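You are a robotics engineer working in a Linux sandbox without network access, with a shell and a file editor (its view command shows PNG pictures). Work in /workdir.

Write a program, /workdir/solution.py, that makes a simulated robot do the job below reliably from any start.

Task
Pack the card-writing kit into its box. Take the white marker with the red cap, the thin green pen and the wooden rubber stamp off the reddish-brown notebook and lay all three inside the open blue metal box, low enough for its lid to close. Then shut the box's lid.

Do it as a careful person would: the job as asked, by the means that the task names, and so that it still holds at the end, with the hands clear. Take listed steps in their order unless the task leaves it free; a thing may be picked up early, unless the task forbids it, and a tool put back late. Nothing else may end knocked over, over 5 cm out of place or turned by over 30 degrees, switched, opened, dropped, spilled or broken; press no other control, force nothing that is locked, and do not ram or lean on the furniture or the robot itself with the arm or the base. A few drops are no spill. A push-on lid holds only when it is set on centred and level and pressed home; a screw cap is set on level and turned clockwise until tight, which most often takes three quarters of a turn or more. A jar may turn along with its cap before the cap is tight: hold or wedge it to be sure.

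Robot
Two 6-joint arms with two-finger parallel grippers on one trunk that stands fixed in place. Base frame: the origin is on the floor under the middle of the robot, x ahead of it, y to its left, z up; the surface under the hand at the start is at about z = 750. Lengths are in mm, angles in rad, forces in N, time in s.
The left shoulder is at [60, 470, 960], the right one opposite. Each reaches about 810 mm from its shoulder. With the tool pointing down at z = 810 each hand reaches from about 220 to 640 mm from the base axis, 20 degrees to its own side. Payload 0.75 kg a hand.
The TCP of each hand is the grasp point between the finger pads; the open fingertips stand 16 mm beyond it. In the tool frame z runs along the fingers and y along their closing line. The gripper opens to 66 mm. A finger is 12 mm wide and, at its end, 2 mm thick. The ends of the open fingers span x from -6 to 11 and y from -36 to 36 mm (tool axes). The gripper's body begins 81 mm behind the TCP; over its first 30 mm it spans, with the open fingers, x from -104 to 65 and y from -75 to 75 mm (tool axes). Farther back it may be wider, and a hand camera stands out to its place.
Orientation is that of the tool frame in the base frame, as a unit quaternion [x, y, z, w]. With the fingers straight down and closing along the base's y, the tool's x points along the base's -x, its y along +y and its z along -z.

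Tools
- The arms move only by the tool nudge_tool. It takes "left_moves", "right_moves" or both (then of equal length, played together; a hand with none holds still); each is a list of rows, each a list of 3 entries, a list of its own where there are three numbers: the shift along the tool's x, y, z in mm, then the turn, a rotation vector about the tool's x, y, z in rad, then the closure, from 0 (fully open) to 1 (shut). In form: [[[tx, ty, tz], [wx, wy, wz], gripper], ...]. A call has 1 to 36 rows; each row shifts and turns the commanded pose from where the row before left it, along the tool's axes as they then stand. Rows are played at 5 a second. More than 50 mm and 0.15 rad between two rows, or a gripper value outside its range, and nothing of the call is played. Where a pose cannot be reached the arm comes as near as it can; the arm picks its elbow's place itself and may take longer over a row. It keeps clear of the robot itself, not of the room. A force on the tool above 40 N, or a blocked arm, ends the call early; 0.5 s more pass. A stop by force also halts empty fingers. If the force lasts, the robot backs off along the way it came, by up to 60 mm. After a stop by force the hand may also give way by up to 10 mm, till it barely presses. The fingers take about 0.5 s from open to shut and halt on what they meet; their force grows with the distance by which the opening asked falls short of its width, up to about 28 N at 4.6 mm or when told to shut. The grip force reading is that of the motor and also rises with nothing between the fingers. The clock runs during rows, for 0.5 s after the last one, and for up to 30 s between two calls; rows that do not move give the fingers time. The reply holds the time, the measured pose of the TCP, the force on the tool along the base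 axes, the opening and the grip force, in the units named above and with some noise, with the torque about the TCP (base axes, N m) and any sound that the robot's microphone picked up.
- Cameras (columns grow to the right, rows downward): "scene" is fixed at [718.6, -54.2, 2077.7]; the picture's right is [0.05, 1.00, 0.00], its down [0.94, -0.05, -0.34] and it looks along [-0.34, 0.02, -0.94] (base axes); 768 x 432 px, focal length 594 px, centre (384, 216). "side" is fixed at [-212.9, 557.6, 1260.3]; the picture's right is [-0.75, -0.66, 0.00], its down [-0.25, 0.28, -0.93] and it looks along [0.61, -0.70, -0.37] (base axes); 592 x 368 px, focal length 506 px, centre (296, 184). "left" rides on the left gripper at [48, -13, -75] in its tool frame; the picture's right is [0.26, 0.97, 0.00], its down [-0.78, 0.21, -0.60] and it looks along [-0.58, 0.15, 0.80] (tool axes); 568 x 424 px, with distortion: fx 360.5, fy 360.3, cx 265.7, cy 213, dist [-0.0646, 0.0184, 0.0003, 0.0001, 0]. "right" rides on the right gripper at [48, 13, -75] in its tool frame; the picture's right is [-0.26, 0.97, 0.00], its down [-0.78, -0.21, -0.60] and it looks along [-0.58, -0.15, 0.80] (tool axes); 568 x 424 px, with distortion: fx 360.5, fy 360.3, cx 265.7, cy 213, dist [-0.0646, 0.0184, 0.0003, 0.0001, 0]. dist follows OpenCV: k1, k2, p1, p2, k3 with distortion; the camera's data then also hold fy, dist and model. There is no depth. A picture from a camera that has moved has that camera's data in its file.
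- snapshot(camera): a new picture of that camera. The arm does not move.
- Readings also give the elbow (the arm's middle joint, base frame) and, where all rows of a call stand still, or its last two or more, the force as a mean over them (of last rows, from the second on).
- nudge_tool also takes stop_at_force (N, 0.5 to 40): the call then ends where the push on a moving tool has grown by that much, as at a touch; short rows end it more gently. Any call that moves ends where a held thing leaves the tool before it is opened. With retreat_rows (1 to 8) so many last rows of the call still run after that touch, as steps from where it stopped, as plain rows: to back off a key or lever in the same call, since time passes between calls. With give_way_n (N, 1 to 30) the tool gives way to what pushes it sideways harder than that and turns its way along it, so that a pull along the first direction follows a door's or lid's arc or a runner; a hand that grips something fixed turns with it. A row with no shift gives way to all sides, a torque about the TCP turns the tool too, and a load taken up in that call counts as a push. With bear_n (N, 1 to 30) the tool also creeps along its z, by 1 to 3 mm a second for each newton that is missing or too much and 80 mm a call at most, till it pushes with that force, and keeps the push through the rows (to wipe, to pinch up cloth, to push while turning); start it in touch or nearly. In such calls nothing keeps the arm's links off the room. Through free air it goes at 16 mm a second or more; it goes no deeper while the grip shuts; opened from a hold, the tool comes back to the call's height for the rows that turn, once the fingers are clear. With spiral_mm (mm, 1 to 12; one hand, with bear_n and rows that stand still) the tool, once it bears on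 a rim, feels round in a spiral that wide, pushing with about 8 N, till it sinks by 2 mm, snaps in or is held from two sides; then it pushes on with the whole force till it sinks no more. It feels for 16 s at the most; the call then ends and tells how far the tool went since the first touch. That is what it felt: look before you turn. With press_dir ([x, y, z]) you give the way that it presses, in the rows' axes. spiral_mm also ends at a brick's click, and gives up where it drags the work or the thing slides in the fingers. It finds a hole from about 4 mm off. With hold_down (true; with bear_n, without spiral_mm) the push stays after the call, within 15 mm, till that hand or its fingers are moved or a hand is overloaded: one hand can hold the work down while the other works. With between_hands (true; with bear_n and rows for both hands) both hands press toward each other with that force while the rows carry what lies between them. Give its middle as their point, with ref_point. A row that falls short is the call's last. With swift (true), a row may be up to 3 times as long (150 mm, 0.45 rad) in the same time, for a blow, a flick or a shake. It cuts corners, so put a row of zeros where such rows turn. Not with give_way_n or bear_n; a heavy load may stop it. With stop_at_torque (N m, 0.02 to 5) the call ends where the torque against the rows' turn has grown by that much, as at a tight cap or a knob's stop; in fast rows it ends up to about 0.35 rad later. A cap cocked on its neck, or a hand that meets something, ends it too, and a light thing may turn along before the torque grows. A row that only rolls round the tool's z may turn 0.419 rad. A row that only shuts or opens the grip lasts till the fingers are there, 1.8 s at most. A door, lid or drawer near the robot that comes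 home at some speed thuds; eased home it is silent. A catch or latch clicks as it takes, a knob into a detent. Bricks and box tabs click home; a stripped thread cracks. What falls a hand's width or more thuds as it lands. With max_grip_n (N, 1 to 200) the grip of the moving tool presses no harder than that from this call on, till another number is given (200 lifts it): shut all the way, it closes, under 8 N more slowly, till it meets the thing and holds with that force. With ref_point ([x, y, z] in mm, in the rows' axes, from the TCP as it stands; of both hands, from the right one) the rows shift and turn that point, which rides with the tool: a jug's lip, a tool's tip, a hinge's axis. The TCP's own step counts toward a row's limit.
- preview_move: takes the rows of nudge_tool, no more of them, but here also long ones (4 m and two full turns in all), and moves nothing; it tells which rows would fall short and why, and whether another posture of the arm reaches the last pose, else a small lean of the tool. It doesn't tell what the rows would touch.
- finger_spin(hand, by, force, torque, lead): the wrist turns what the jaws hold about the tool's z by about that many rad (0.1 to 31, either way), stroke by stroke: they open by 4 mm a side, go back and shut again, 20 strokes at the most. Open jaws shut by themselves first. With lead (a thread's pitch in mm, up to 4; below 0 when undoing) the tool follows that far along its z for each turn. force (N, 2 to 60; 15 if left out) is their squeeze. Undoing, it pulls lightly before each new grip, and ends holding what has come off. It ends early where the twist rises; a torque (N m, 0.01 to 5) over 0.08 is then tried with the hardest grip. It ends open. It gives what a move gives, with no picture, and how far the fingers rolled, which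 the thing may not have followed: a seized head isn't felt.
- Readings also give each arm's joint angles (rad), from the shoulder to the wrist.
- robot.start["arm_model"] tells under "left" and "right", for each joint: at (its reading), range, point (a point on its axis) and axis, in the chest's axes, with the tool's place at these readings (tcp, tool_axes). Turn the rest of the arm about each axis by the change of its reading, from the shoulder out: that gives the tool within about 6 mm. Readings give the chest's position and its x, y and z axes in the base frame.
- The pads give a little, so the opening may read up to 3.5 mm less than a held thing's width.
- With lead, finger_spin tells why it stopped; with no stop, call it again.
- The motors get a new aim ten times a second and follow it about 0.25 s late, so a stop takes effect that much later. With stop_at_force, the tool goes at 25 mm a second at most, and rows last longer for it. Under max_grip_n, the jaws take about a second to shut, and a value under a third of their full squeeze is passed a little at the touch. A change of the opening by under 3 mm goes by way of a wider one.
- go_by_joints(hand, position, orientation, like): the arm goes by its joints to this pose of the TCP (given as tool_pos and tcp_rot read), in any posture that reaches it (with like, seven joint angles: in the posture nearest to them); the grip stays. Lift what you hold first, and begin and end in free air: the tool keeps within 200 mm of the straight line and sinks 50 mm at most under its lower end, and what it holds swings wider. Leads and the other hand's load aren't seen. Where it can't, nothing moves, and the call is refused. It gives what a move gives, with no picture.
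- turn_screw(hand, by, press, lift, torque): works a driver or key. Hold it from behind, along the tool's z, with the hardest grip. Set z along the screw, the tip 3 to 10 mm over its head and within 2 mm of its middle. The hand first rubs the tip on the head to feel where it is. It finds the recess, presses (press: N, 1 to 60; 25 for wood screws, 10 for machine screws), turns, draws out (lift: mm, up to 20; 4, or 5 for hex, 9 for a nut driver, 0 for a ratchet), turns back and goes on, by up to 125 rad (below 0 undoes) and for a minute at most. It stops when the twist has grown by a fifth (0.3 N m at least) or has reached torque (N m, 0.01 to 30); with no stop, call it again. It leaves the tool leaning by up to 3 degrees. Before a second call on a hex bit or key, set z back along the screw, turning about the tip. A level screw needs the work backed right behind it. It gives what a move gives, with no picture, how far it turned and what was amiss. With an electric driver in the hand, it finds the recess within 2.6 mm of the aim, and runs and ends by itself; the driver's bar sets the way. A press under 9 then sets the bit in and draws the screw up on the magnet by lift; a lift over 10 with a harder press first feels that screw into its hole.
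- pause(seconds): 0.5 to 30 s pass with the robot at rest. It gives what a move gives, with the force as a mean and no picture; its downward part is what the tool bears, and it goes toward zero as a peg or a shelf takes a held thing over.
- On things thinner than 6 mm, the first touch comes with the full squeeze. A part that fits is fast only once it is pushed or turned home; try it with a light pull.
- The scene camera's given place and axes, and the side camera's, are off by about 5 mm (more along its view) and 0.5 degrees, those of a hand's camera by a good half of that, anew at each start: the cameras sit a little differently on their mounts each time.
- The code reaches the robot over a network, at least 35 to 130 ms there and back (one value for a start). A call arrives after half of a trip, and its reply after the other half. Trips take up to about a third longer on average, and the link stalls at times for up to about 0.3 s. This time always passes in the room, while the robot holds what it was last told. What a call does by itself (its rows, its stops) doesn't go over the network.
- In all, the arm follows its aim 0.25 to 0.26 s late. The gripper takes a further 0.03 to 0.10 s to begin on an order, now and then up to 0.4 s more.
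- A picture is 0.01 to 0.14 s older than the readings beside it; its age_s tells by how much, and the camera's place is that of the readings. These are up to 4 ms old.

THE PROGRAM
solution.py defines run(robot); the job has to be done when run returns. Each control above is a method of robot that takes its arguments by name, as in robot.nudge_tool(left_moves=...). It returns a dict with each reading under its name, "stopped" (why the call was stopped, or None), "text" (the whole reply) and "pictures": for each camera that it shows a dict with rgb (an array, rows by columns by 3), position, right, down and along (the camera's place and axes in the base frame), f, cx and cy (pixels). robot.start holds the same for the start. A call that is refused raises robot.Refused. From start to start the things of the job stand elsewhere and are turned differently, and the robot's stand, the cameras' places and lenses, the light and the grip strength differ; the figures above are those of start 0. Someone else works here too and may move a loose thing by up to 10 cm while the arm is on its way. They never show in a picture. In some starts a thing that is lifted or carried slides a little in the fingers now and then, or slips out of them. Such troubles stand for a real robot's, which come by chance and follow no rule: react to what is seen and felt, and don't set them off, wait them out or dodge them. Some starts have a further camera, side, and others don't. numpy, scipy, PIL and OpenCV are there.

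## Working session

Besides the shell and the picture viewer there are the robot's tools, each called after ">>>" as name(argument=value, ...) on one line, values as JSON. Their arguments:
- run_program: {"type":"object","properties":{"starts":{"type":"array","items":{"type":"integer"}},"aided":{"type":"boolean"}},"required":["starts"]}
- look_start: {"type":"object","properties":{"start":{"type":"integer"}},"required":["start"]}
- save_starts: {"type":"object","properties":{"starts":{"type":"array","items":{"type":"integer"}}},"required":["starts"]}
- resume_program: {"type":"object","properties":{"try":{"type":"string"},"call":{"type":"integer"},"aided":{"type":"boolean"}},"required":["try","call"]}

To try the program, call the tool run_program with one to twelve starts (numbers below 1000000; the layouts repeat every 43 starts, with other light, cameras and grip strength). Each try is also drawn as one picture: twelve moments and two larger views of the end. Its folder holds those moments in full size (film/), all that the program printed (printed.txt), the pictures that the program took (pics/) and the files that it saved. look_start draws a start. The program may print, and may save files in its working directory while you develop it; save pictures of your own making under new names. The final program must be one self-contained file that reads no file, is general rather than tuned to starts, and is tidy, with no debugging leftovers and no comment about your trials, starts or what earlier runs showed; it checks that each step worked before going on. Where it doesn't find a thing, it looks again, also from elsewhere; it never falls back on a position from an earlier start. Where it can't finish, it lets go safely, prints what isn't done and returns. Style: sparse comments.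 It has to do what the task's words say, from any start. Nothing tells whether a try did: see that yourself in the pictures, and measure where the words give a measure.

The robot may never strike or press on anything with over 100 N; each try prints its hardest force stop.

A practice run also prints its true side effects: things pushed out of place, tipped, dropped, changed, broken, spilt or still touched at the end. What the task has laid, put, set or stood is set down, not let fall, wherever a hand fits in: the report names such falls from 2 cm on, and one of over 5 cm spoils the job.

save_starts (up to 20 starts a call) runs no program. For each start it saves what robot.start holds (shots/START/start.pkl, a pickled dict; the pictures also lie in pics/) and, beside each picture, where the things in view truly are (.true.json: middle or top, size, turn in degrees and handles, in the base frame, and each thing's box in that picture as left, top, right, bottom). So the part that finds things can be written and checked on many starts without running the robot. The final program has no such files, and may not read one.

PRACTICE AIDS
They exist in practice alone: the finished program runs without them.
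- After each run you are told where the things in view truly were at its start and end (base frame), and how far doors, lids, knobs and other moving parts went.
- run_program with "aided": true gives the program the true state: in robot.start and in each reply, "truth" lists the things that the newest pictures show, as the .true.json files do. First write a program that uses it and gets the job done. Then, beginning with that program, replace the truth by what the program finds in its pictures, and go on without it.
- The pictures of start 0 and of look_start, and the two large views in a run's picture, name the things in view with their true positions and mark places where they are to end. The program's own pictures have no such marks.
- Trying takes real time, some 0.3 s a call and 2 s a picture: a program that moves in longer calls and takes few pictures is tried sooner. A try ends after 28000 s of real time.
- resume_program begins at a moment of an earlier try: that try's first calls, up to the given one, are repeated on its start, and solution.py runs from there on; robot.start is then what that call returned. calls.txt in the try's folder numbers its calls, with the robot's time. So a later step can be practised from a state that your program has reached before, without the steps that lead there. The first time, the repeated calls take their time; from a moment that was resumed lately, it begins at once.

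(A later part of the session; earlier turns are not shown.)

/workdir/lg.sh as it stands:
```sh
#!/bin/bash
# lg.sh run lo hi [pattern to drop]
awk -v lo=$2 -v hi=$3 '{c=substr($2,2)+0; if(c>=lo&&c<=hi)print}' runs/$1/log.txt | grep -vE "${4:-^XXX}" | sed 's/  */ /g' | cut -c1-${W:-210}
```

>>> run_program(starts=[221,172,123,124,125,126,127,128])

```text
start 221: the program ran to its end; ended at 483 s after 204 calls; force stops 0; side effects: cash box was pushed out of place; shrink film was pushed out of place; picture: runs/022_start221/film.png
truly, at the start (base frame, mm): marker pen middle [420.0, 140.0, 773.0], turned -90.0 degrees; cash box middle [439.0, -54.0, 776.0], turned 4.0 degrees; rubber stamp middle [290.0, 140.0, 803.0], turned -90.0 degrees; pen middle [360.0, 140.0, 769.0], turned -90.0 degrees; cash box lid middle [430.0, 76.0, 884.0], turned to 105.0 degrees (shut 0.0, open 105.0); notebook middle [350.0, 140.0, 757.0], turned -90.0 degrees; prayer mat case middle [605.0, 289.0, 954.0], turned 21.0 degrees; lemon tart box middle [603.0, 196.0, 887.0], turned 5.0 degrees; large brocade gift tub middle [280.0, -320.0, 767.0], turned -90.0 degrees; white flower sprig middle [663.0, 183.0, 899.0], turned -82.0 degrees; white flower sprig middle [650.0, 238.0, 892.0], turned -81.0 degrees; leaf sprig middle [661.0, 234.0, 918.0], turned -81.0 degrees; small brocade gift tub middle [400.0, -320.0, 768.0], turned -90.0 degrees; leaf sprig middle [682.0, 174.0, 894.0], turned -81.0 degrees; packed hamper lid middle [668.0, 340.0, 976.0], turned to 109.5 degrees (shut 0.0, open 110.0); white flower sprig middle [697.0, 179.0, 901.0], turned -81.0 degrees
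truly, at the end (base frame, mm): marker pen middle [461.0, -50.0, 780.0], turned -149.0 degrees; cash box middle [437.0, -20.0, 792.0], turned 32.0 degrees; rubber stamp middle [369.0, -39.0, 776.0], turned -149.0 degrees; pen middle [428.0, -7.0, 773.0], turned -150.0 degrees; cash box lid middle [433.0, -25.0, 842.0], turned to 0.4 degrees (shut 0.0, open 105.0); large brocade gift tub middle [280.0, -320.0, 767.0], turned -90.0 degrees; small brocade gift tub middle [400.0, -320.0, 768.0], turned -90.0 degrees; brown hamper middle [350.0, 520.0, 812.0], turned -90.0 degrees; notebook middle [348.0, 143.0, 757.0], turned -89.0 degrees; prayer mat case middle [578.0, 234.0, 957.0], turned 28.0 degrees; lining cloth middle [340.0, -520.0, 756.0]; packed hamper lid middle [635.0, 292.0, 978.0], turned to 104.9 degrees (shut 0.0, open 110.0); lemon tart box middle [587.0, 144.0, 889.0], turned 12.0 degrees; heat gun switch middle [572.0, -367.0, 804.0], slid to 0.0 (shut 0.0, open 21.0); white flower sprig middle [628.0, 193.0, 893.0], turned -75.0 degrees
truly, parts that move: cash box lid turns from 0 (shut) to 105 (open) degrees: 105 at the start, -0 to 105 on the way, 0.4 at the end; packed hamper lid turns from 0 (shut) to 110 (open) degrees: 109.5 at the start, 104.9 to 109.5 on the way, 104.9 at the end; heat gun switch slides from 0 (shut) to 21 (open) mm: 0 at the start, 0 to 0 on the way, 0 at the end; brown hamper lid turns from 0 (shut) to 110 (open) degrees: 110 at the start, 110 to 110 on the way, 110 at the end
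Trying again: the lid has not come down.
Trying again: the lid has not come down.
The kit is packed and the lid is shut.
sim 478 s, real 1026 s, cpu 129 s, 204 calls

start 172: the program ran to its end; ended at 436 s after 198 calls; force stops 0; side effects: none; picture: runs/022_start172/film.png
truly, at the start (base frame, mm): marker pen middle [420.0, 90.0, 773.0], turned -90.0 degrees; cash box middle [427.0, -108.0, 776.0], turned -1.0 degrees; rubber stamp middle [290.0, 90.0, 803.0], turned -90.0 degrees; pen middle [360.0, 90.0, 769.0], turned -90.0 degrees; cash box lid middle [429.0, 22.0, 884.0], turned to 105.0 degrees (shut 0.0, open 105.0); notebook middle [350.0, 90.0, 757.0], turned -90.0 degrees; prayer mat case middle [605.0, 239.0, 954.0], turned 21.0 degrees; lemon tart box middle [603.0, 146.0, 887.0], turned 5.0 degrees; large brocade gift tub middle [280.0, -370.0, 767.0], turned -90.0 degrees; white flower sprig middle [663.0, 133.0, 899.0], turned -82.0 degrees; white flower sprig middle [650.0, 189.0, 892.0], turned -81.0 degrees; small brocade gift tub middle [400.0, -370.0, 768.0], turned -90.0 degrees; leaf sprig middle [661.0, 184.0, 918.0], turned -81.0 degrees; leaf sprig middle [682.0, 124.0, 894.0], turned -81.0 degrees; white flower sprig middle [697.0, 130.0, 901.0], turned -81.0 degrees; shrink film middle [676.0, 189.0, 903.0]
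truly, at the end (base frame, mm): marker pen middle [403.0, -166.0, 764.0], turned -180.0 degrees; cash box middle [407.0, -129.0, 776.0], turned 0.0 degrees; rubber stamp middle [469.0, -111.0, 770.0], turned 0.0 degrees; pen middle [399.0, -117.0, 758.0], turned 176.0 degrees; cash box lid middle [407.0, -132.0, 826.0], turned to -0.0 degrees (shut 0.0, open 105.0); large brocade gift tub middle [280.0, -370.0, 767.0], turned -90.0 degrees; brown hamper middle [350.0, 470.0, 812.0], turned -90.0 degrees; small brocade gift tub middle [400.0, -370.0, 768.0], turned -90.0 degrees; notebook middle [350.0, 90.0, 757.0], turned -90.0 degrees; prayer mat case middle [605.0, 239.0, 954.0], turned 21.0 degrees; lining cloth middle [340.0, -570.0, 756.0]; lemon tart box middle [603.0, 146.0, 887.0], turned 5.0 degrees
truly, parts that move: cash box lid turns from 0 (shut) to 105 (open) degrees: 105 at the start, -0 to 105 on the way, -0 at the end; heat gun switch slides from 0 (shut) to 21 (open) mm: 0 at the start, 0 to 0 on the way, 0 at the end; brown hamper lid turns from 0 (shut) to 110 (open) degrees: 110 at the start, 110 to 110 on the way, 110 at the end; packed hamper lid turns from 0 (shut) to 110 (open) degrees: 109.5 at the start, 109.5 to 109.5 on the way, 109.5 at the end
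Trying again: the marker is not where it was.
The kit is packed and the lid is shut.
sim 434 s, real 736 s, cpu 102 s, 198 calls

start 123: the program ran to its end; ended at 344 s after 169 calls; force stops 0; side effects: none; picture: runs/022_start123/film.png
truly, at the start (base frame, mm): marker pen middle [420.0, 190.0, 773.0], turned -90.0 degrees; cash box middle [439.0, -43.0, 776.0], turned -167.0 degrees; rubber stamp middle [290.0, 190.0, 803.0], turned -90.0 degrees; pen middle [360.0, 190.0, 769.0], turned -90.0 degrees; cash box lid middle [468.0, -170.0, 884.0], turned to 105.0 degrees (shut 0.0, open 105.0); notebook middle [350.0, 190.0, 757.0], turned -90.0 degrees; prayer mat case middle [605.0, 339.0, 954.0], turned 21.0 degrees; lemon tart box middle [603.0, 246.0, 887.0], turned 5.0 degrees; large brocade gift tub middle [280.0, -270.0, 767.0], turned -90.0 degrees; white flower sprig middle [663.0, 233.0, 899.0], turned -82.0 degrees; small brocade gift tub middle [400.0, -270.0, 768.0], turned -90.0 degrees; white flower sprig middle [650.0, 289.0, 892.0], turned -81.0 degrees; leaf sprig middle [661.0, 284.0, 918.0], turned -81.0 degrees; leaf sprig middle [682.0, 224.0, 894.0], turned -81.0 degrees; white flower sprig middle [697.0, 230.0, 901.0], turned -81.0 degrees; shrink film middle [676.0, 289.0, 903.0]
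truly, at the end (base frame, mm): marker pen middle [432.0, -5.0, 764.0], turned -163.0 degrees; cash box middle [439.0, -43.0, 776.0], turned -167.0 degrees; rubber stamp middle [480.0, -48.0, 770.0], turned 72.0 degrees; pen middle [418.0, -83.0, 758.0], turned 175.0 degrees; cash box lid middle [439.0, -41.0, 826.0], turned to -0.0 degrees (shut 0.0, open 105.0); large brocade gift tub middle [280.0, -270.0, 767.0], turned -90.0 degrees; small brocade gift tub middle [400.0, -270.0, 768.0], turned -90.0 degrees; notebook middle [350.0, 190.0, 757.0], turned -90.0 degrees; lining cloth middle [340.0, -470.0, 756.0]; prayer mat case middle [605.0, 339.0, 954.0], turned 21.0 degrees; brown hamper middle [350.0, 570.0, 812.0], turned -90.0 degrees; lemon tart box middle [603.0, 246.0, 887.0], turned 5.0 degrees; brown hamper lid middle [350.0, 704.0, 971.0], turned to 110.0 degrees (shut 0.0, open 110.0)
truly, parts that move: cash box lid turns from 0 (shut) to 105 (open) degrees: 105 at the start, -0 to 105 on the way, -0 at the end; brown hamper lid turns from 0 (shut) to 110 (open) degrees: 110 at the start, 110 to 110 on the way, 110 at the end; packed hamper lid turns from 0 (shut) to 110 (open) degrees: 109.5 at the start, 109.5 to 109.5 on the way, 109.5 at the end
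The kit is packed and the lid is shut.
sim 342 s, real 597 s, cpu 70 s, 169 calls

start 124: the program ran to its end; ended at 344 s after 172 calls; force stops 0; side effects: none; picture: runs/022_start124/film.png
truly, at the start (base frame, mm): marker pen middle [420.0, 90.0, 773.0], turned -90.0 degrees; cash box middle [324.0, -131.0, 776.0], turned 85.0 degrees; rubber stamp middle [290.0, 90.0, 803.0], turned -90.0 degrees; pen middle [360.0, 90.0, 769.0], turned -90.0 degrees; cash box lid middle [194.0, -121.0, 884.0], turned to 105.0 degrees (shut 0.0, open 105.0); notebook middle [350.0, 90.0, 757.0], turned -90.0 degrees; large brocade gift tub middle [280.0, -370.0, 767.0], turned -90.0 degrees; small brocade gift tub middle [400.0, -370.0, 768.0], turned -90.0 degrees; lemon tart box middle [603.0, 146.0, 887.0], turned 5.0 degrees; prayer mat case middle [605.0, 239.0, 954.0], turned 21.0 degrees; white flower sprig middle [663.0, 133.0, 899.0], turned -82.0 degrees; white flower sprig middle [650.0, 188.0, 892.0], turned -81.0 degrees; leaf sprig middle [661.0, 184.0, 918.0], turned -81.0 degrees; leaf sprig middle [682.0, 124.0, 894.0], turned -81.0 degrees; white flower sprig middle [697.0, 129.0, 901.0], turned -81.0 degrees; heat gun switch middle [572.0, -417.0, 804.0], slid to 0.0 (shut 0.0, open 21.0)
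truly, at the end (base frame, mm): marker pen middle [352.0, -138.0, 762.0], turned -95.0 degrees; cash box middle [324.0, -131.0, 776.0], turned 85.0 degrees; rubber stamp middle [307.0, -66.0, 770.0], turned 85.0 degrees; pen middle [302.0, -137.0, 759.0], turned -95.0 degrees; cash box lid middle [326.0, -131.0, 826.0], turned to -0.0 degrees (shut 0.0, open 105.0); large brocade gift tub middle [280.0, -370.0, 767.0], turned -90.0 degrees; brown hamper middle [350.0, 470.0, 812.0], turned -90.0 degrees; small brocade gift tub middle [400.0, -370.0, 768.0], turned -90.0 degrees; notebook middle [349.0, 90.0, 757.0], turned -90.0 degrees; prayer mat case middle [605.0, 239.0, 954.0], turned 21.0 degrees; lining cloth middle [340.0, -570.0, 756.0]
truly, parts that move: cash box lid turns from 0 (shut) to 105 (open) degrees: 105 at the start, -0 to 105 on the way, -0 at the end; heat gun switch slides from 0 (shut) to 21 (open) mm: 0 at the start, 0 to 0 on the way, 0 at the end; packed hamper lid turns from 0 (shut) to 110 (open) degrees: 109.5 at the start, 109.5 to 109.5 on the way, 109.5 at the end; brown hamper lid turns from 0 (shut) to 110 (open) degrees: 110 at the start, 110 to 110 on the way, 110 at the end
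The kit is packed and the lid is shut.
sim 343 s, real 613 s, cpu 89 s, 172 calls

start 125: the program ran to its end; ended at 334 s after 168 calls; force stops 0; side effects: none; picture: runs/022_start125/film.png
truly, at the start (base frame, mm): marker pen middle [470.0, 140.0, 773.0], turned -90.0 degrees; cash box middle [377.0, -143.0, 776.0], turned -171.0 degrees; rubber stamp middle [340.0, 140.0, 803.0], turned -90.0 degrees; pen middle [410.0, 140.0, 769.0], turned -90.0 degrees; cash box lid middle [398.0, -271.0, 884.0], turned to 105.0 degrees (shut 0.0, open 105.0); large brocade gift tub middle [330.0, -320.0, 767.0], turned -90.0 degrees; small brocade gift tub middle [450.0, -320.0, 768.0], turned -90.0 degrees; notebook middle [400.0, 140.0, 757.0], turned -90.0 degrees; heat gun switch middle [622.0, -367.0, 804.0], slid to 0.0 (shut 0.0, open 21.0); prayer mat case middle [655.0, 289.0, 954.0], turned 21.0 degrees; lemon tart box middle [653.0, 196.0, 887.0], turned 5.0 degrees; heat gun middle [693.0, -342.0, 782.0], turned 10.0 degrees; lining cloth middle [390.0, -520.0, 756.0]
truly, at the end (base frame, mm): marker pen middle [395.0, -110.0, 762.0], turned -172.0 degrees; cash box middle [377.0, -143.0, 776.0], turned -171.0 degrees; rubber stamp middle [422.0, -177.0, 770.0], turned 99.0 degrees; pen middle [339.0, -148.0, 760.0], turned 9.0 degrees; cash box lid middle [377.0, -141.0, 826.0], turned to -0.0 degrees (shut 0.0, open 105.0); large brocade gift tub middle [330.0, -320.0, 767.0], turned -90.0 degrees; small brocade gift tub middle [450.0, -320.0, 768.0], turned -90.0 degrees; brown hamper middle [400.0, 520.0, 812.0], turned -90.0 degrees; brown hamper lid middle [400.0, 654.0, 971.0], turned to 110.0 degrees (shut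 0.0, open 110.0); notebook middle [400.0, 140.0, 757.0], turned -90.0 degrees; lining cloth middle [390.0, -520.0, 756.0]; prayer mat case middle [655.0, 289.0, 954.0], turned 21.0 degrees
truly, parts that move: cash box lid turns from 0 (shut) to 105 (open) degrees: 105 at the start, -0 to 105 on the way, -0 at the end; heat gun switch slides from 0 (shut) to 21 (open) mm: 0 at the start, 0 to 0 on the way, 0 at the end; brown hamper lid turns from 0 (shut) to 110 (open) degrees: 110 at the start, 110 to 110 on the way, 110 at the end
The kit is packed and the lid is shut.
sim 329 s, real 602 s, cpu 85 s, 168 calls

start 126: the program ran to its end; ended at 366 s after 163 calls; force stops 0; side effects: none; picture: runs/022_start126/film.png
truly, at the start (base frame, mm): marker pen middle [420.0, 140.0, 773.0], turned -90.0 degrees; cash box middle [368.0, -77.0, 776.0], turned -13.0 degrees; rubber stamp middle [290.0, 140.0, 803.0], turned -90.0 degrees; pen middle [360.0, 140.0, 769.0], turned -90.0 degrees; cash box lid middle [396.0, 50.0, 884.0], turned to 105.0 degrees (shut 0.0, open 105.0); notebook middle [350.0, 140.0, 757.0], turned -90.0 degrees; large brocade gift tub middle [280.0, -320.0, 767.0], turned -90.0 degrees; lemon tart box middle [603.0, 196.0, 887.0], turned 5.0 degrees; prayer mat case middle [605.0, 289.0, 954.0], turned 21.0 degrees; small brocade gift tub middle [400.0, -320.0, 768.0], turned -90.0 degrees; white flower sprig middle [663.0, 183.0, 899.0], turned -82.0 degrees; white flower sprig middle [650.0, 238.0, 892.0], turned -81.0 degrees; leaf sprig middle [661.0, 234.0, 918.0], turned -81.0 degrees; leaf sprig middle [682.0, 174.0, 894.0], turned -81.0 degrees; white flower sprig middle [697.0, 179.0, 901.0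], turned -81.0 degrees
truly, at the end (base frame, mm): marker pen middle [356.0, -116.0, 764.0], turned 168.0 degrees; cash box middle [369.0, -76.0, 776.0], turned -13.0 degrees; rubber stamp middle [442.0, -57.0, 770.0], turned 79.0 degrees; pen middle [369.0, -82.0, 760.0], turned -12.0 degrees; cash box lid middle [368.0, -78.0, 826.0], turned to -0.0 degrees (shut 0.0, open 105.0); large brocade gift tub middle [280.0, -320.0, 767.0], turned -90.0 degrees; small brocade gift tub middle [400.0, -320.0, 768.0], turned -90.0 degrees; brown hamper middle [350.0, 520.0, 812.0], turned -90.0 degrees; notebook middle [350.0, 140.0, 757.0], turned -90.0 degrees; brown hamper lid middle [350.0, 654.0, 971.0], turned to 110.0 degrees (shut 0.0, open 110.0); lining cloth middle [340.0, -520.0, 756.0]; prayer mat case middle [605.0, 289.0, 954.0], turned 21.0 degrees; lemon tart box middle [603.0, 196.0, 887.0], turned 5.0 degrees
truly, parts that move: cash box lid turns from 0 (shut) to 105 (open) degrees: 105 at the start, -0 to 105 on the way, -0 at the end; brown hamper lid turns from 0 (shut) to 110 (open) degrees: 110 at the start, 110 to 110 on the way, 110 at the end; heat gun switch slides from 0 (shut) to 21 (open) mm: 0 at the start, 0 to 0 on the way, 0 at the end
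The kit is packed and the lid is shut.
sim 365 s, real 638 s, cpu 91 s, 163 calls

start 127: the program ran to its end; ended at 360 s after 172 calls; force stops 0; side effects: none; picture: runs/022_start127/film.png
truly, at the start (base frame, mm): marker pen middle [420.0, 140.0, 773.0], turned -90.0 degrees; cash box middle [346.0, -95.0, 776.0], turned 17.0 degrees; rubber stamp middle [290.0, 140.0, 803.0], turned -90.0 degrees; pen middle [360.0, 140.0, 769.0], turned -90.0 degrees; cash box lid middle [308.0, 29.0, 884.0], turned to 105.0 degrees (shut 0.0, open 105.0); notebook middle [350.0, 140.0, 757.0], turned -90.0 degrees; prayer mat case middle [605.0, 289.0, 954.0], turned 21.0 degrees; lemon tart box middle [603.0, 196.0, 887.0], turned 5.0 degrees; white flower sprig middle [663.0, 183.0, 899.0], turned -82.0 degrees; white flower sprig middle [650.0, 238.0, 892.0], turned -81.0 degrees; leaf sprig middle [661.0, 234.0, 918.0], turned -81.0 degrees; leaf sprig middle [682.0, 174.0, 894.0], turned -81.0 degrees; white flower sprig middle [697.0, 179.0, 901.0], turned -81.0 degrees; shrink film middle [676.0, 238.0, 903.0]; packed hamper lid middle [668.0, 340.0, 976.0], turned to 109.5 degrees (shut 0.0, open 110.0); large brocade gift tub middle [280.0, -320.0, 767.0], turned -90.0 degrees
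truly, at the end (base frame, mm): marker pen middle [393.0, -121.0, 764.0], turned -163.0 degrees; cash box middle [346.0, -95.0, 776.0], turned 17.0 degrees; rubber stamp middle [406.0, -67.0, 770.0], turned 78.0 degrees; pen middle [317.0, -122.0, 759.0], turned -164.0 degrees; cash box lid middle [347.0, -97.0, 826.0], turned to -0.0 degrees (shut 0.0, open 105.0); large brocade gift tub middle [280.0, -320.0, 767.0], turned -90.0 degrees; small brocade gift tub middle [400.0, -320.0, 768.0], turned -90.0 degrees; notebook middle [350.0, 140.0, 757.0], turned -90.0 degrees; brown hamper middle [350.0, 520.0, 812.0], turned -90.0 degrees; lining cloth middle [340.0, -520.0, 756.0]; prayer mat case middle [605.0, 289.0, 954.0], turned 21.0 degrees; brown hamper lid middle [350.0, 654.0, 971.0], turned to 110.0 degrees (shut 0.0, open 110.0); lemon tart box middle [603.0, 196.0, 887.0], turned 5.0 degrees; heat gun switch middle [572.0, -367.0, 804.0], slid to 0.0 (shut 0.0, open 21.0)
truly, parts that move: cash box lid turns from 0 (shut) to 105 (open) degrees: 105 at the start, -0 to 105 on the way, -0 at the end; packed hamper lid turns from 0 (shut) to 110 (open) degrees: 109.5 at the start, 109.5 to 109.5 on the way, 109.5 at the end; brown hamper lid turns from 0 (shut) to 110 (open) degrees: 110 at the start, 110 to 110 on the way, 110 at the end; heat gun switch slides from 0 (shut) to 21 (open) mm: 0 at the start, 0 to 0 on the way, 0 at the end
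The kit is packed and the lid is shut.
sim 358 s, real 652 s, cpu 80 s, 172 calls

start 128: the program ran to its end; ended at 352 s after 170 calls; force stops 0; side effects: none; picture: runs/022_start128/film.png
truly, at the start (base frame, mm): marker pen middle [420.0, 190.0, 773.0], turned -90.0 degrees; cash box middle [392.0, -63.0, 776.0], turned 176.0 degrees; rubber stamp middle [290.0, 190.0, 803.0], turned -90.0 degrees; pen middle [360.0, 190.0, 769.0], turned -90.0 degrees; cash box lid middle [384.0, -193.0, 884.0], turned to 105.0 degrees (shut 0.0, open 105.0); notebook middle [350.0, 190.0, 757.0], turned -90.0 degrees; large brocade gift tub middle [280.0, -270.0, 767.0], turned -90.0 degrees; small brocade gift tub middle [400.0, -270.0, 768.0], turned -90.0 degrees; lemon tart box middle [603.0, 246.0, 887.0], turned 5.0 degrees; prayer mat case middle [605.0, 339.0, 954.0], turned 21.0 degrees; white flower sprig middle [663.0, 233.0, 899.0], turned -82.0 degrees; white flower sprig middle [650.0, 289.0, 892.0], turned -81.0 degrees
truly, at the end (base frame, mm): marker pen middle [362.0, -30.0, 763.0], turned -3.0 degrees; cash box middle [392.0, -63.0, 776.0], turned 176.0 degrees; rubber stamp middle [454.0, -83.0, 770.0], turned 26.0 degrees; pen middle [384.0, -81.0, 760.0], turned -8.0 degrees; cash box lid middle [392.0, -61.0, 826.0], turned to -0.0 degrees (shut 0.0, open 105.0); large brocade gift tub middle [280.0, -270.0, 767.0], turned -90.0 degrees; small brocade gift tub middle [400.0, -270.0, 768.0], turned -90.0 degrees; notebook middle [350.0, 190.0, 757.0], turned -90.0 degrees; lining cloth middle [340.0, -470.0, 756.0]; prayer mat case middle [605.0, 339.0, 954.0], turned 21.0 degrees; brown hamper middle [350.0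, 570.0, 812.0], turned -90.0 degrees; brown hamper lid middle [350.0, 704.0, 971.0], turned to 110.0 degrees (shut 0.0, open 110.0); lemon tart box middle [603.0, 246.0, 887.0], turned 5.0 degrees; heat gun switch middle [572.0, -317.0, 804.0], slid to 0.0 (shut 0.0, open 21.0)
truly, parts that move: cash box lid turns from 0 (shut) to 105 (open) degrees: 105 at the start, -0 to 105 on the way, -0 at the end; brown hamper lid turns from 0 (shut) to 110 (open) degrees: 110 at the start, 110 to 110 on the way, 110 at the end; heat gun switch slides from 0 (shut) to 21 (open) mm: 0 at the start, 0 to 0 on the way, 0 at the end
Trying again: the marker is not where it was.
The kit is packed and the lid is shut.
sim 349 s, real 610 s, cpu 97 s, 170 calls
```

View /workdir/runs/022_start221/film.png

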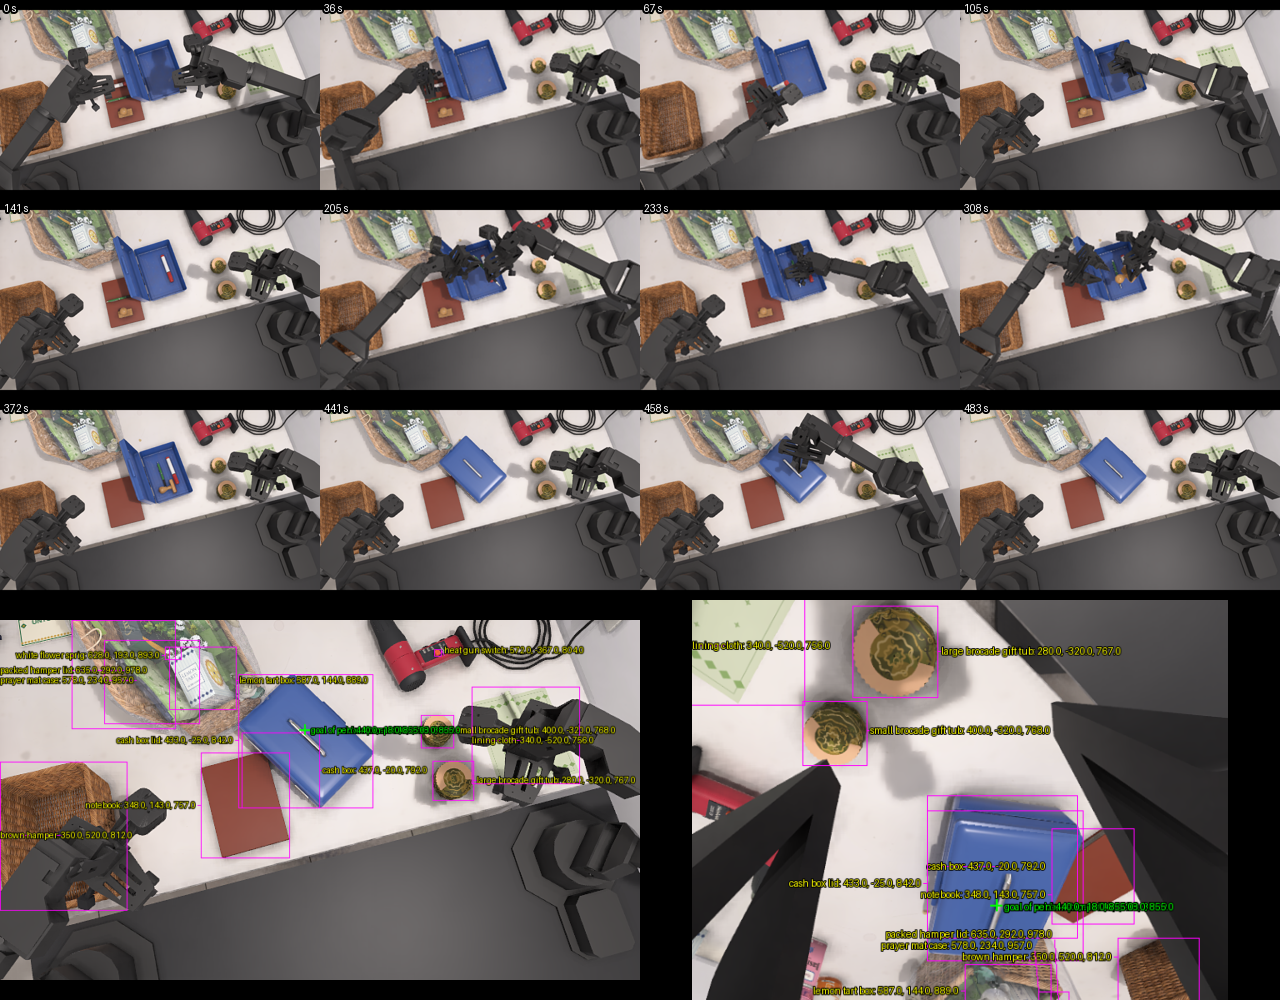

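```bash
cd /workdir && grep -n "PLAN draw" runs/022_start221/log.txt; ./lg.sh 022_start221 160 210 'step|opening' | cut -c1-190; ls runs/022_start221 runs/022_start221/film
```

```text
200:351.4 c169 PLAN draw right (339 -106 805) tilt0 yaw94
340.4 c163 LET GO (365 -75 767) tilt89 yaw-176
345.5 c165 follow r (344 -61 918) tilt13 yaw4 miss [ 0.1 2.3 2.8 0.6 -0.7 0.1] w 27.8 F [-2.5, -2.2, -8.9]
347.0 c167 look right True (345 -60 921) tilt13 yaw4 innov [ 0.6 -0.3 0.4 0. 0.2 0.1] dq [-1.4 -0.1 0. 3.2 1.3 1.4] c [-8.2 4.1 0.1 0. 0.2 -0.3] b 1.00/0.53 n 0.00/0.00 m 0.89/1.00 p 0.94/0.
347.0 c167 stamp (364 -77 767) tilt90 yaw-176
351.4 c168 follow r (217 -304 1069) tilt0 yaw55 miss [ 1.5 -3.9 -1.1 -0.1 0.4 0. ] w 65.9 F [7.8, 9.9, 5.9]
351.4 c169 survey lid 105 b (429 -49 750) tilt0 yaw-176 0.94/1.00 | n (342 144 750) tilt0 yaw-1 0.98/0.76 | m (437 -85 761) tilt0 yaw-176 0.93/1.00 | p (425 -34 757) tilt0 yaw-178 0.92/1.00 
351.4 c169 PLAN draw right (339 -106 805) tilt0 yaw94
355.9 c170 follow r (339 -103 878) tilt0 yaw94 miss [-0. 3. 2.5 0.2 -0.2 0. ] w 0.0 F [-7.9, -12.4, 2.3]
355.9 c171 survey lid 105 b (429 -50 750) tilt0 yaw-176 0.94/0.84 | n (342 144 750) tilt0 yaw-1 0.98/0.76 | m (437 -85 761) tilt0 yaw-176 0.89/0.63 | p (424 -37 757) tilt0 yaw-172 1.00/0.29 
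359.3 c172 follow r (341 -106 834) tilt0 yaw94 miss [ 1.3 0.2 -1.5 -0.1 -0.2 0. ] w 0.0 F [-0.1, 2.0, 6.0]
361.3 c173 follow r (338 -105 807) tilt0 yaw94 miss [-0.9 0.6 1.8 0.1 0.2 -0.1] w 0.0 F [3.1, 2.8, 6.1]
365.0 c174 follow r (305 -148 809) tilt2 yaw94 miss [ 4. 6.1 3.6 1.3 -1.2 0.3] w 0.0 F [15.6, 21.1, -7.9]
369.1 c175 follow r (317 -132 870) tilt2 yaw94 miss [-3.4 -5.2 -5.7 -1. 1.4 -0.3] w 0.0 F [-3.0, -1.6, -11.2]
372.0 c176 follow r (214 -298 1069) tilt1 yaw55 miss [-1.3 2. -0.9 -0.6 0.1 -0.2] w 65.7 F [8.4, 9.5, 5.5]
372.0 c177 survey lid 105 b (412 -71 750) tilt0 yaw-176 0.93/1.00 | n (342 144 750) tilt0 yaw-1 0.97/0.80 | m (423 -106 761) tilt0 yaw-175 0.91/1.00 | p (409 -55 757) tilt0 yaw-177 0.93/1.00
372.0 c177 PLAN lid left 8 (329 112 921) tilt20 yaw94 (341 -52 939) tilt20 yaw94
381.3 c178 follow l (331 112 979) tilt20 yaw94 miss [ 1.9 -0.3 3.1 -0.1 -0.1 0.1] w 0.1 F [-10.5, 10.3, -1.8]
381.3 c179 survey lid 105 b (413 -71 750) tilt0 yaw-176 0.93/1.00 | n (343 144 750) tilt0 yaw-1 0.97/0.49 | m (423 -106 761) tilt0 yaw-175 0.91/1.00 | p (409 -55 757) tilt0 yaw-177 0.92/1.00
384.1 c180 follow l (328 112 956) tilt20 yaw94 miss [-1.2 -0.2 0.6 0.1 -0.2 -0.3] w 0.1 F [2.8, -1.3, 8.1]
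386.2 c181 follow l (329 112 921) tilt20 yaw94 miss [ 0.4 -0.3 0. 0.1 0.2 -0.1] w 0.1 F [2.6, -2.2, 6.2]
392.8 c182 follow l (344 -52 939) tilt20 yaw95 miss [ 3.3 0.8 0.9 0.1 -0.7 0.6] w 0.1 F [-14.0, 25.1, -5.0]
395.3 c183 follow l (337 -54 994) tilt20 yaw94 miss [-3.7 -2.1 0. -0.3 0.4 -0.4] w 0.1 F [-15.7, 27.2, -9.9]
401.2 c184 follow l (216 304 1069) tilt0 yaw-55 miss [ 1.5 3.7 -1.1 0.4 0.2 -0. ] w 65.7 F [8.5, -10.0, 6.2]
401.2 c185 survey lid 45 b (425 -51 750) tilt0 yaw-166 0.95/1.00 | n (342 144 750) tilt0 yaw-1 0.99/1.00 | m (441 -84 761) tilt0 yaw-165 0.00/0.00 | p (418 -35 757) tilt0 yaw-167 0.00/0.00 |
401.2 c185 TROUBLE the lid has not come down
401.2 c186 survey lid 45 b (425 -51 750) tilt0 yaw-166 0.95/1.00 | n (342 144 750) tilt0 yaw-1 0.99/1.00 | m (441 -84 761) tilt0 yaw-165 0.00/0.00 | p (418 -35 757) tilt0 yaw-167 0.00/0.00 |
401.2 c186 PLAN lid right 8 (340 -20 952) tilt20 yaw-179 (363 -113 842) tilt20 yaw-179
418.9 c187 follow r (340 -22 1015) tilt20 yaw-179 miss [ 0.1 -1.8 8.2 0.1 -0.6 0.2] w 0.0 F [-12.4, -31.1, -11.5]
418.9 c188 survey lid 45 b (424 -51 750) tilt0 yaw-166 0.96/0.55 | n (342 144 750) tilt0 yaw-1 0.99/0.88 | m (441 -84 761) tilt0 yaw-165 0.00/0.00 | p (418 -35 757) tilt0 yaw-167 0.00/0.00 |
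424.7 c189 follow r (340 -18 985) tilt19 yaw-180 miss [ 0.6 2. -1.6 0.5 0.3 -0.2] w 0.0 F [15.7, 33.8, 7.6]
426.8 c190 follow r (339 -21 950) tilt20 yaw-179 miss [-0.6 -1. -1.6 -0.1 0. 0.1] w 0.0 F [14.6, 31.2, 4.2]
433.1 c191 TEXT None ['heard: click']
433.1 c191 follow r (365 -111 851) tilt21 yaw-180 miss [ 2.5 2.9 9. 0.4 -1.1 -0.1] w 0.0 F [5.1, 13.4, 15.5]
435.4 c192 follow r (360 -114 889) tilt20 yaw-179 miss [-2.5 -0.5 -8. -0.5 1.2 0.2] w 0.0 F [-1.4, -2.0, -9.6]
440.5 c193 follow r (216 -301 1068) tilt0 yaw55 miss [ 0.6 -0.9 -2.3 -0.1 0.4 -0.3] w 65.7 F [6.8, 9.7, 3.7]
440.5 c194 survey lid 45 b (434 -28 750) tilt0 yaw-150 0.69/0.99 | n (340 148 750) tilt0 yaw1 0.97/0.98 | m (459 -56 761) tilt0 yaw-150 0.00/0.00 | p (424 -15 757) tilt0 yaw-151 0.00/0.00 | 
440.5 c194 TROUBLE the lid has not come down
440.5 c195 survey lid 45 b (434 -28 750) tilt0 yaw-150 0.70/0.99 | n (340 148 750) tilt0 yaw1 0.97/0.98 | m (459 -56 761) tilt0 yaw-150 0.00/0.00 | p (424 -15 757) tilt0 yaw-151 0.00/0.00 | 
440.5 c195 PLAN lid right 8 (358 -28 951) tilt20 yaw-30 (406 -111 842) tilt20 yaw-30
457.6 c196 follow r (357 -29 1010) tilt20 yaw-30 miss [-0.7 -1.5 3.4 0.1 -0.4 0.1] w 0.0 F [-12.7, -16.2, -6.2]
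457.6 c197 survey lid 45 b (434 -28 750) tilt0 yaw-150 0.69/0.86 | n (340 148 750) tilt0 yaw1 0.97/0.98 | m (459 -56 761) tilt0 yaw-149 0.00/0.00 | p (424 -15 757) tilt0 yaw-151 0.00/0.00 | 
463.3 c198 follow r (359 -27 986) tilt20 yaw-30 miss [ 1.2 0.7 -0.2 0. -0.1 0.3] w 0.0 F [22.6, 27.2, 7.7]
465.4 c199 follow r (358 -28 951) tilt20 yaw-31 miss [ 0.3 0. 0.1 0. -0.1 -0.4] w 0.0 F [22.4, 25.4, 3.3]
471.6 c200 TEXT None ['heard: click']
471.6 c200 follow r (404 -106 854) tilt20 yaw-30 miss [-1.9 5.2 12. 1.1 -0.1 0.2] w 0.0 F [5.1, 4.4, 18.8]
473.9 c201 follow r (407 -115 884) tilt20 yaw-31 miss [ 1.2 -4.3 -13.1 -1.1 0.6 -0.2] w 0.0 F [-2.7, -2.0, -8.2]
477.8 c202 follow r (213 -299 1066) tilt0 yaw55 miss [-2.2 0.7 -3.7 -0.4 -0.2 0.3] w 65.8 F [9.5, 8.1, 5.4]
477.8 c203 survey lid 25 b (428 -21 750) tilt0 yaw-149 0.75/1.00 | n (340 148 750) tilt0 yaw1 0.98/0.97 | m (453 -48 761) tilt0 yaw-148 0.00/0.00 | p (418 -8 757) tilt0 yaw-150 0.00/0.00 | s
477.8 c204 survey lid 25 b (428 -21 750) tilt0 yaw-149 0.75/1.00 | n (340 148 750) tilt0 yaw1 0.98/0.97 | m (453 -48 761) tilt0 yaw-148 0.00/0.00 | p (417 -8 757) tilt0 yaw-150 0.00/0.00 | s
runs/022_start221:
calls.txt
film
film.png
log.txt
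o003_scene.jpg
o004_left.jpg
o005_right.jpg
o007_scene.jpg
o008_left.jpg
o010_left.jpg
o031_right.jpg
o041_scene.jpg
o043_scene.jpg
o062_right.jpg
o064_scene.jpg
o065_left.jpg
o066_right.jpg
o068_scene.jpg
o069_left.jpg
o071_left.jpg
o090_right.jpg
o100_scene.jpg
o102_scene.jpg
o121_right.jpg
o123_scene.jpg
o124_left.jpg
o125_right.jpg
o127_scene.jpg
o128_left.jpg
o130_left.jpg
o137_right.jpg
o147_scene.jpg
o149_scene.jpg
o167_right.jpg
o169_scene.jpg
o171_scene.jpg
o177_scene.jpg
o179_scene.jpg
o185_scene.jpg
o186_scene.jpg
o188_scene.jpg
o194_scene.jpg
o195_scene.jpg
o197_scene.jpg
o203_scene.jpg
o204_scene.jpg
pics
printed.txt
shots.pkl
solution.py

runs/022_start221/film:
00_0s.png
01_36s.png
02_67s.png
03_105s.png
04_141s.png
05_205s.png
06_233s.png
07_308s.png
08_372s.png
09_441s.png
10_458s.png
11_483s.png
```

```bash
cd /workdir && ls runs/022_start221/pics | tail -32 | tr '\n' ' '; python3 - <<'E'
import cv2,numpy as np,glob
d='runs/022_start221/'
fs=[d+'film/'+f for f in ('04_141s.png','08_372s.png','09_441s.png')]
ims=[cv2.imread(f) for f in fs]; print(ims[0].shape)
h,w=ims[0].shape[:2]
crops=[cv2.resize(i[int(h*.05):int(h*.6),int(w*.25):int(w*.58)],None,fx=2.2*640/w,fy=2.2*640/w,interpolation=cv2.INTER_CUBIC) for i in ims]
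cv2.imwrite('v/a.png',np.hstack(crops))
E
grep -l "PLAN draw" runs/01[3-6]*/log.txt; ls runs | grep -E "start(0|43|86|129|172)$"
```

```text
164_right.json 164_right.png 175_scene.json 175_scene.png 177_scene.json 177_scene.png 196_right.json 196_right.png 198_scene.json 198_scene.png 200_scene.json 200_scene.png 206_scene.json 206_scene.png 208_scene.json 208_scene.png 214_scene.json 214_scene.png 215_scene.json 215_scene.png 217_scene.json 217_scene.png 223_scene.json 223_scene.png 224_scene.json 224_scene.png 226_scene.json 226_scene.png 232_scene.json 232_scene.png 233_scene.json 233_scene.png (400, 640, 3)
runs/016_start129/log.txt
runs/016_start178/log.txt
011_start0
014_start86
016_start129
022_start172
```

View /workdir/v/a.png

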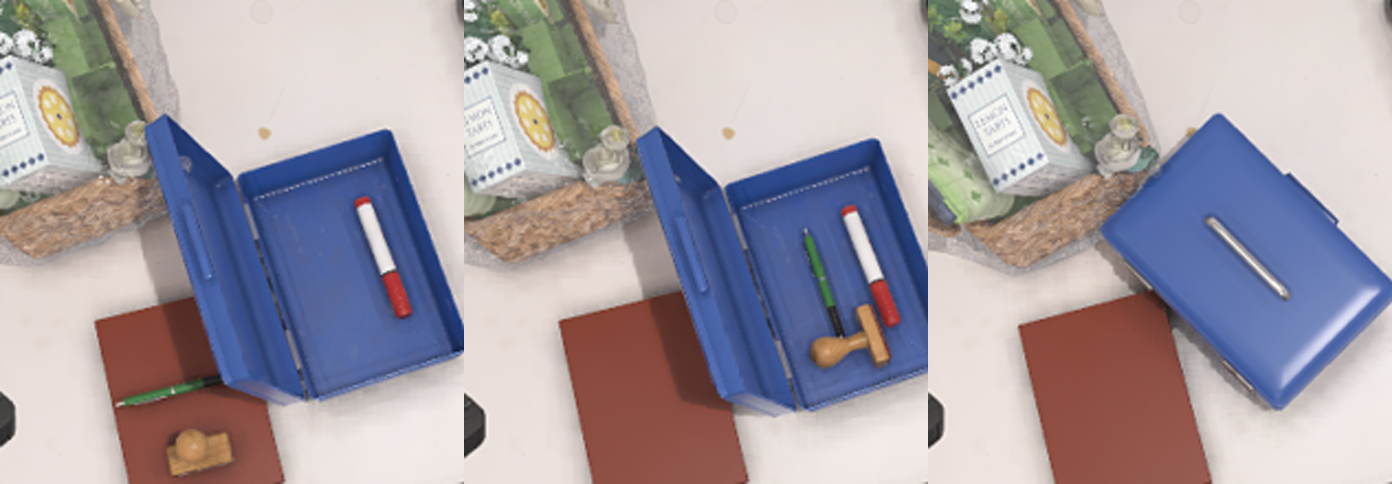

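```bash
cd /workdir && cat runs/014_start86/printed.txt; grep -E "survey" runs/014_start86/log.txt | sed -n '1p;$p' | cut -c1-120; grep -E "PLAN (lid|press|draw)|TROUBLE|TEXT" runs/014_start86/log.txt | cut -c1-150;  grep -E "survey" runs/014_start86/log.txt | tail -5 | cut -c1-120
```

```text
The kit is packed and the lid is shut.
sim 396 s, real 859 s, cpu 81 s, 191 calls
  7.1 c3 survey lid 105 b (431 -107 750) tilt0 yaw180 0.91/1.00 | n (352 92 750) tilt0 yaw0 0.94/0.66 | m (425 94 773) t
374.1 c178 survey lid 0 b (433 -104 750) tilt0 yaw179 0.78/0.81 | n (353 91 750) tilt0 yaw0 0.99/1.00 | m (465 -127 761)
341.1 c168 PLAN lid left 8 (362 83 921) tilt20 yaw73 (360 -82 939) tilt20 yaw73
360.4 c173    TEXT None ['heard: click']
367.6 c176 PLAN press right (370 -167 844) tilt0 yaw179
310.0 c148 survey lid 105 b (432 -104 750) tilt0 yaw179 0.89/0.84 | n (352 92 750) tilt0 yaw0 0.98/0.66 | m (463 -126 76
341.1 c168 survey lid 105 b (432 -105 750) tilt0 yaw179 0.91/1.00 | n (352 92 750) tilt0 yaw0 0.98/0.66 | m (463 -128 76
349.2 c170 survey lid 105 b (432 -105 750) tilt0 yaw179 0.91/1.00 | n (352 91 750) tilt0 yaw0 0.98/0.60 | m (463 -128 76
367.6 c176 survey lid 0 b (431 -105 750) tilt0 yaw179 0.78/1.00 | n (352 91 750) tilt0 yaw0 0.99/1.00 | m (462 -127 761)
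374.1 c178 survey lid 0 b (433 -104 750) tilt0 yaw179 0.78/0.81 | n (353 91 750) tilt0 yaw0 0.99/1.00 | m (465 -127 761)
```

View /workdir/runs/014_start86/film.png

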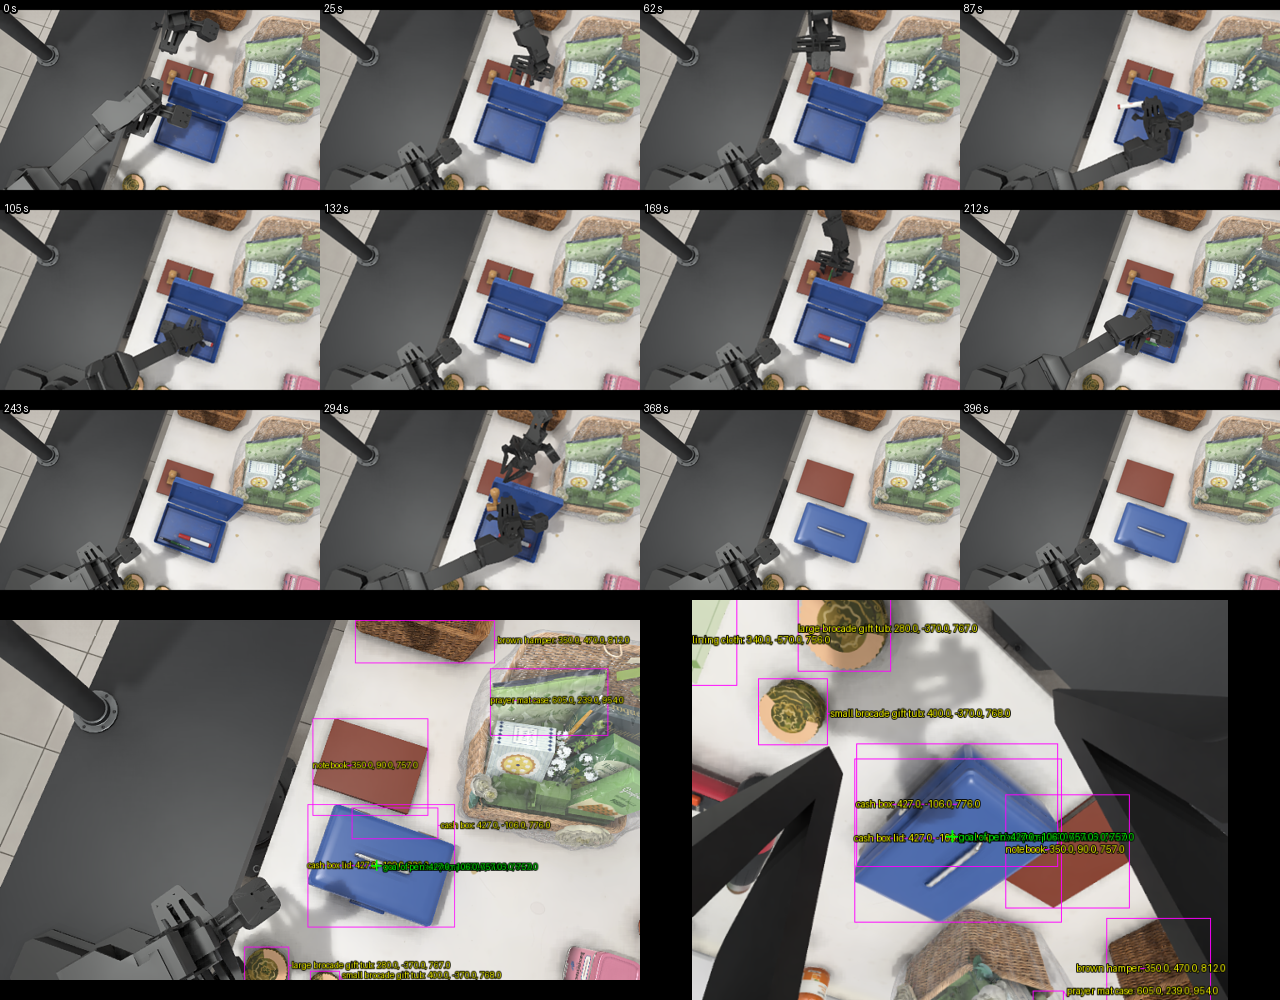

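```bash
cd /workdir && for f in $(grep -lE "slipped|leaves|left the" runs/0{09,10,11,12,13,14,15,16,22}*/log.txt); do echo "== $f"; grep -E -B3 "TROUBLE.*(slipped|stopped)" $f | grep -vE "survey|step" | sed 's/  */ /g' | cut -c1-170 | head -8; done; grep -h TROUBLE runs/0{13,14,15,16,22}*/log.txt | cut -d' ' -f3- | sed 's/^ *//; s/^c[0-9]* //' | cut -c1-70 | sort | uniq -c | sort -rn
```

```text
== runs/011_start0/log.txt
199.1 c95 opening l 0 10.9 28.0
199.1 c95 HOLD left off [ 0.7 2.3 1. -0.9 -0.7 -0.1]
201.9 c96 TEXT stopped in row 9 (left hand): the held thing left the tool; the commanded pose is now the measured one ['stopped in row 9 (left hand): the held thing left 
201.9 c96 TROUBLE the left arm stopped: stopped in row 9 (left hand): the held thing left the tool; the commanded pose is now the measured one
203.1 c97 TROUBLE the pen slipped out
== runs/011_start3/log.txt
259.8 c141 opening r 0 14.3 25.0
259.8 c141 HOLD right off [-0.9 0. 0.5 -0.1 -0.3 0.1]
260.8 c142 TEXT stopped in row 2 (right hand): the held thing left the tool; the commanded pose is now the measured one ['stopped in row 2 (right hand): the held thing le
260.8 c142 TROUBLE the left arm stopped: stopped in row 2 (right hand): the held thing left the tool; the commanded pose is now the measured one
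261.9 c143 TEXT None ['heard: thud, thud']
261.9 c143 TROUBLE the stamp slipped out
== runs/011_start9/log.txt
304.6 c163 opening r 0 13.9 33.1
304.6 c163 HOLD right off [-1. -2.1 1.3 0.5 0. 0.1]
305.5 c164 TEXT stopped in row 2 (right hand): the held thing left the tool; the commanded pose is now the measured one ['stopped in row 2 (right hand): the held thing le
305.5 c164 TROUBLE the left arm stopped: stopped in row 2 (right hand): the held thing left the tool; the commanded pose is now the measured one
306.7 c165 TROUBLE the stamp slipped out
== runs/013_start12/log.txt
 41.0 c23 opening l 0 16.1 29.4
 41.0 c23 HOLD left off [-5.1 4.5 -1.3 -1.5 -1. 0.1]
 43.5 c24 TEXT stopped in row 9 (left hand): the held thing left the tool; the commanded pose is now the measured one ['stopped in row 9 (left hand): the held thing left 
 43.5 c24 TROUBLE the left arm stopped: stopped in row 9 (left hand): the held thing left the tool; the commanded pose is now the measured one
 44.7 c25 TROUBLE the marker slipped out
--
211.9 c113 follow l (396 170 856) tilt1 yaw89 miss [-2.1 1.1 -1.5 0.4 0.4 -0.1] w 10.8 F [0.7, -0.1, -8.9]
211.9 c113 SET_DOWN left
== runs/014_start90/log.txt
161.7 c85 opening l 0 10.7 21.7
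161.7 c85 HOLD left off [ 4.1 -8. -3.9 1.6 1.3 -0.5]
164.2 c86 TEXT stopped in row 9 (left hand): the held thing left the tool; the commanded pose is now the measured one ['stopped in row 9 (left hand): the held thing left 
164.2 c86 TROUBLE the left arm stopped: stopped in row 9 (left hand): the held thing left the tool; the commanded pose is now the measured one
165.4 c87 TROUBLE the pen slipped out
== runs/016_start178/log.txt
177.8 c84 follow l (356 169 859) tilt14 yaw90 miss [ 0.7 0. -1. 0.4 0. 0.2] w 10.9 F [-1.8, 1.9, -10.9]
177.8 c84 PASS left 12 (374 -22 1039) tilt56 yaw13
186.8 c85 TEXT stopped in row 18 (left hand): the held thing left the tool; the commanded pose is now the measured one ['stopped in row 18 (left hand): the held thing lef
186.8 c85 TROUBLE the left arm stopped: stopped in row 18 (left hand): the held thing left the tool; the commanded pose is now the measured one
188.0 c86 TROUBLE the pen slipped out
      7 TROUBLE the marker is not where it was
      6 TROUBLE the lid does not lie on the rim
      6 TROUBLE no hand gets the stamp into the box
      5 TROUBLE the stamp is not where it was
      3 TROUBLE the pen slipped out
      3 TROUBLE the pen is not where it was
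      3 TROUBLE the lid has not come down
      3 TROUBLE the left arm stopped: stopped in row 9 (left hand): the held t
      2 TROUBLE the left arm stopped: stopped in row 4 (left hand): the force 
      1 TROUBLE the right hand missed the stamp
      1 TROUBLE the right hand has met something
      1 TROUBLE the right arm doesn't reach there
      1 TROUBLE the marker slipped out
      1 TROUBLE the lid stands 9 mm proud
      1 TROUBLE the left arm stopped: stopped in row 7 (left hand): the force 
      1 TROUBLE the left arm stopped: stopped in row 3 (left hand): the force 
      1 TROUBLE the left arm stopped: stopped in row 18 (left hand): the held 
      1 7.1 c8 TROUBLE no hand gets the marker into the box
      1 7.1 c5 TROUBLE no hand gets the marker into the box
      1 7.1 c20 TROUBLE no hand gets the marker into the box
      1 7.1 c17 TROUBLE no hand gets the marker into the box
      1 7.1 c14 TROUBLE no hand gets the marker into the box
      1 7.1 c11 TROUBLE no hand gets the marker into the box
```

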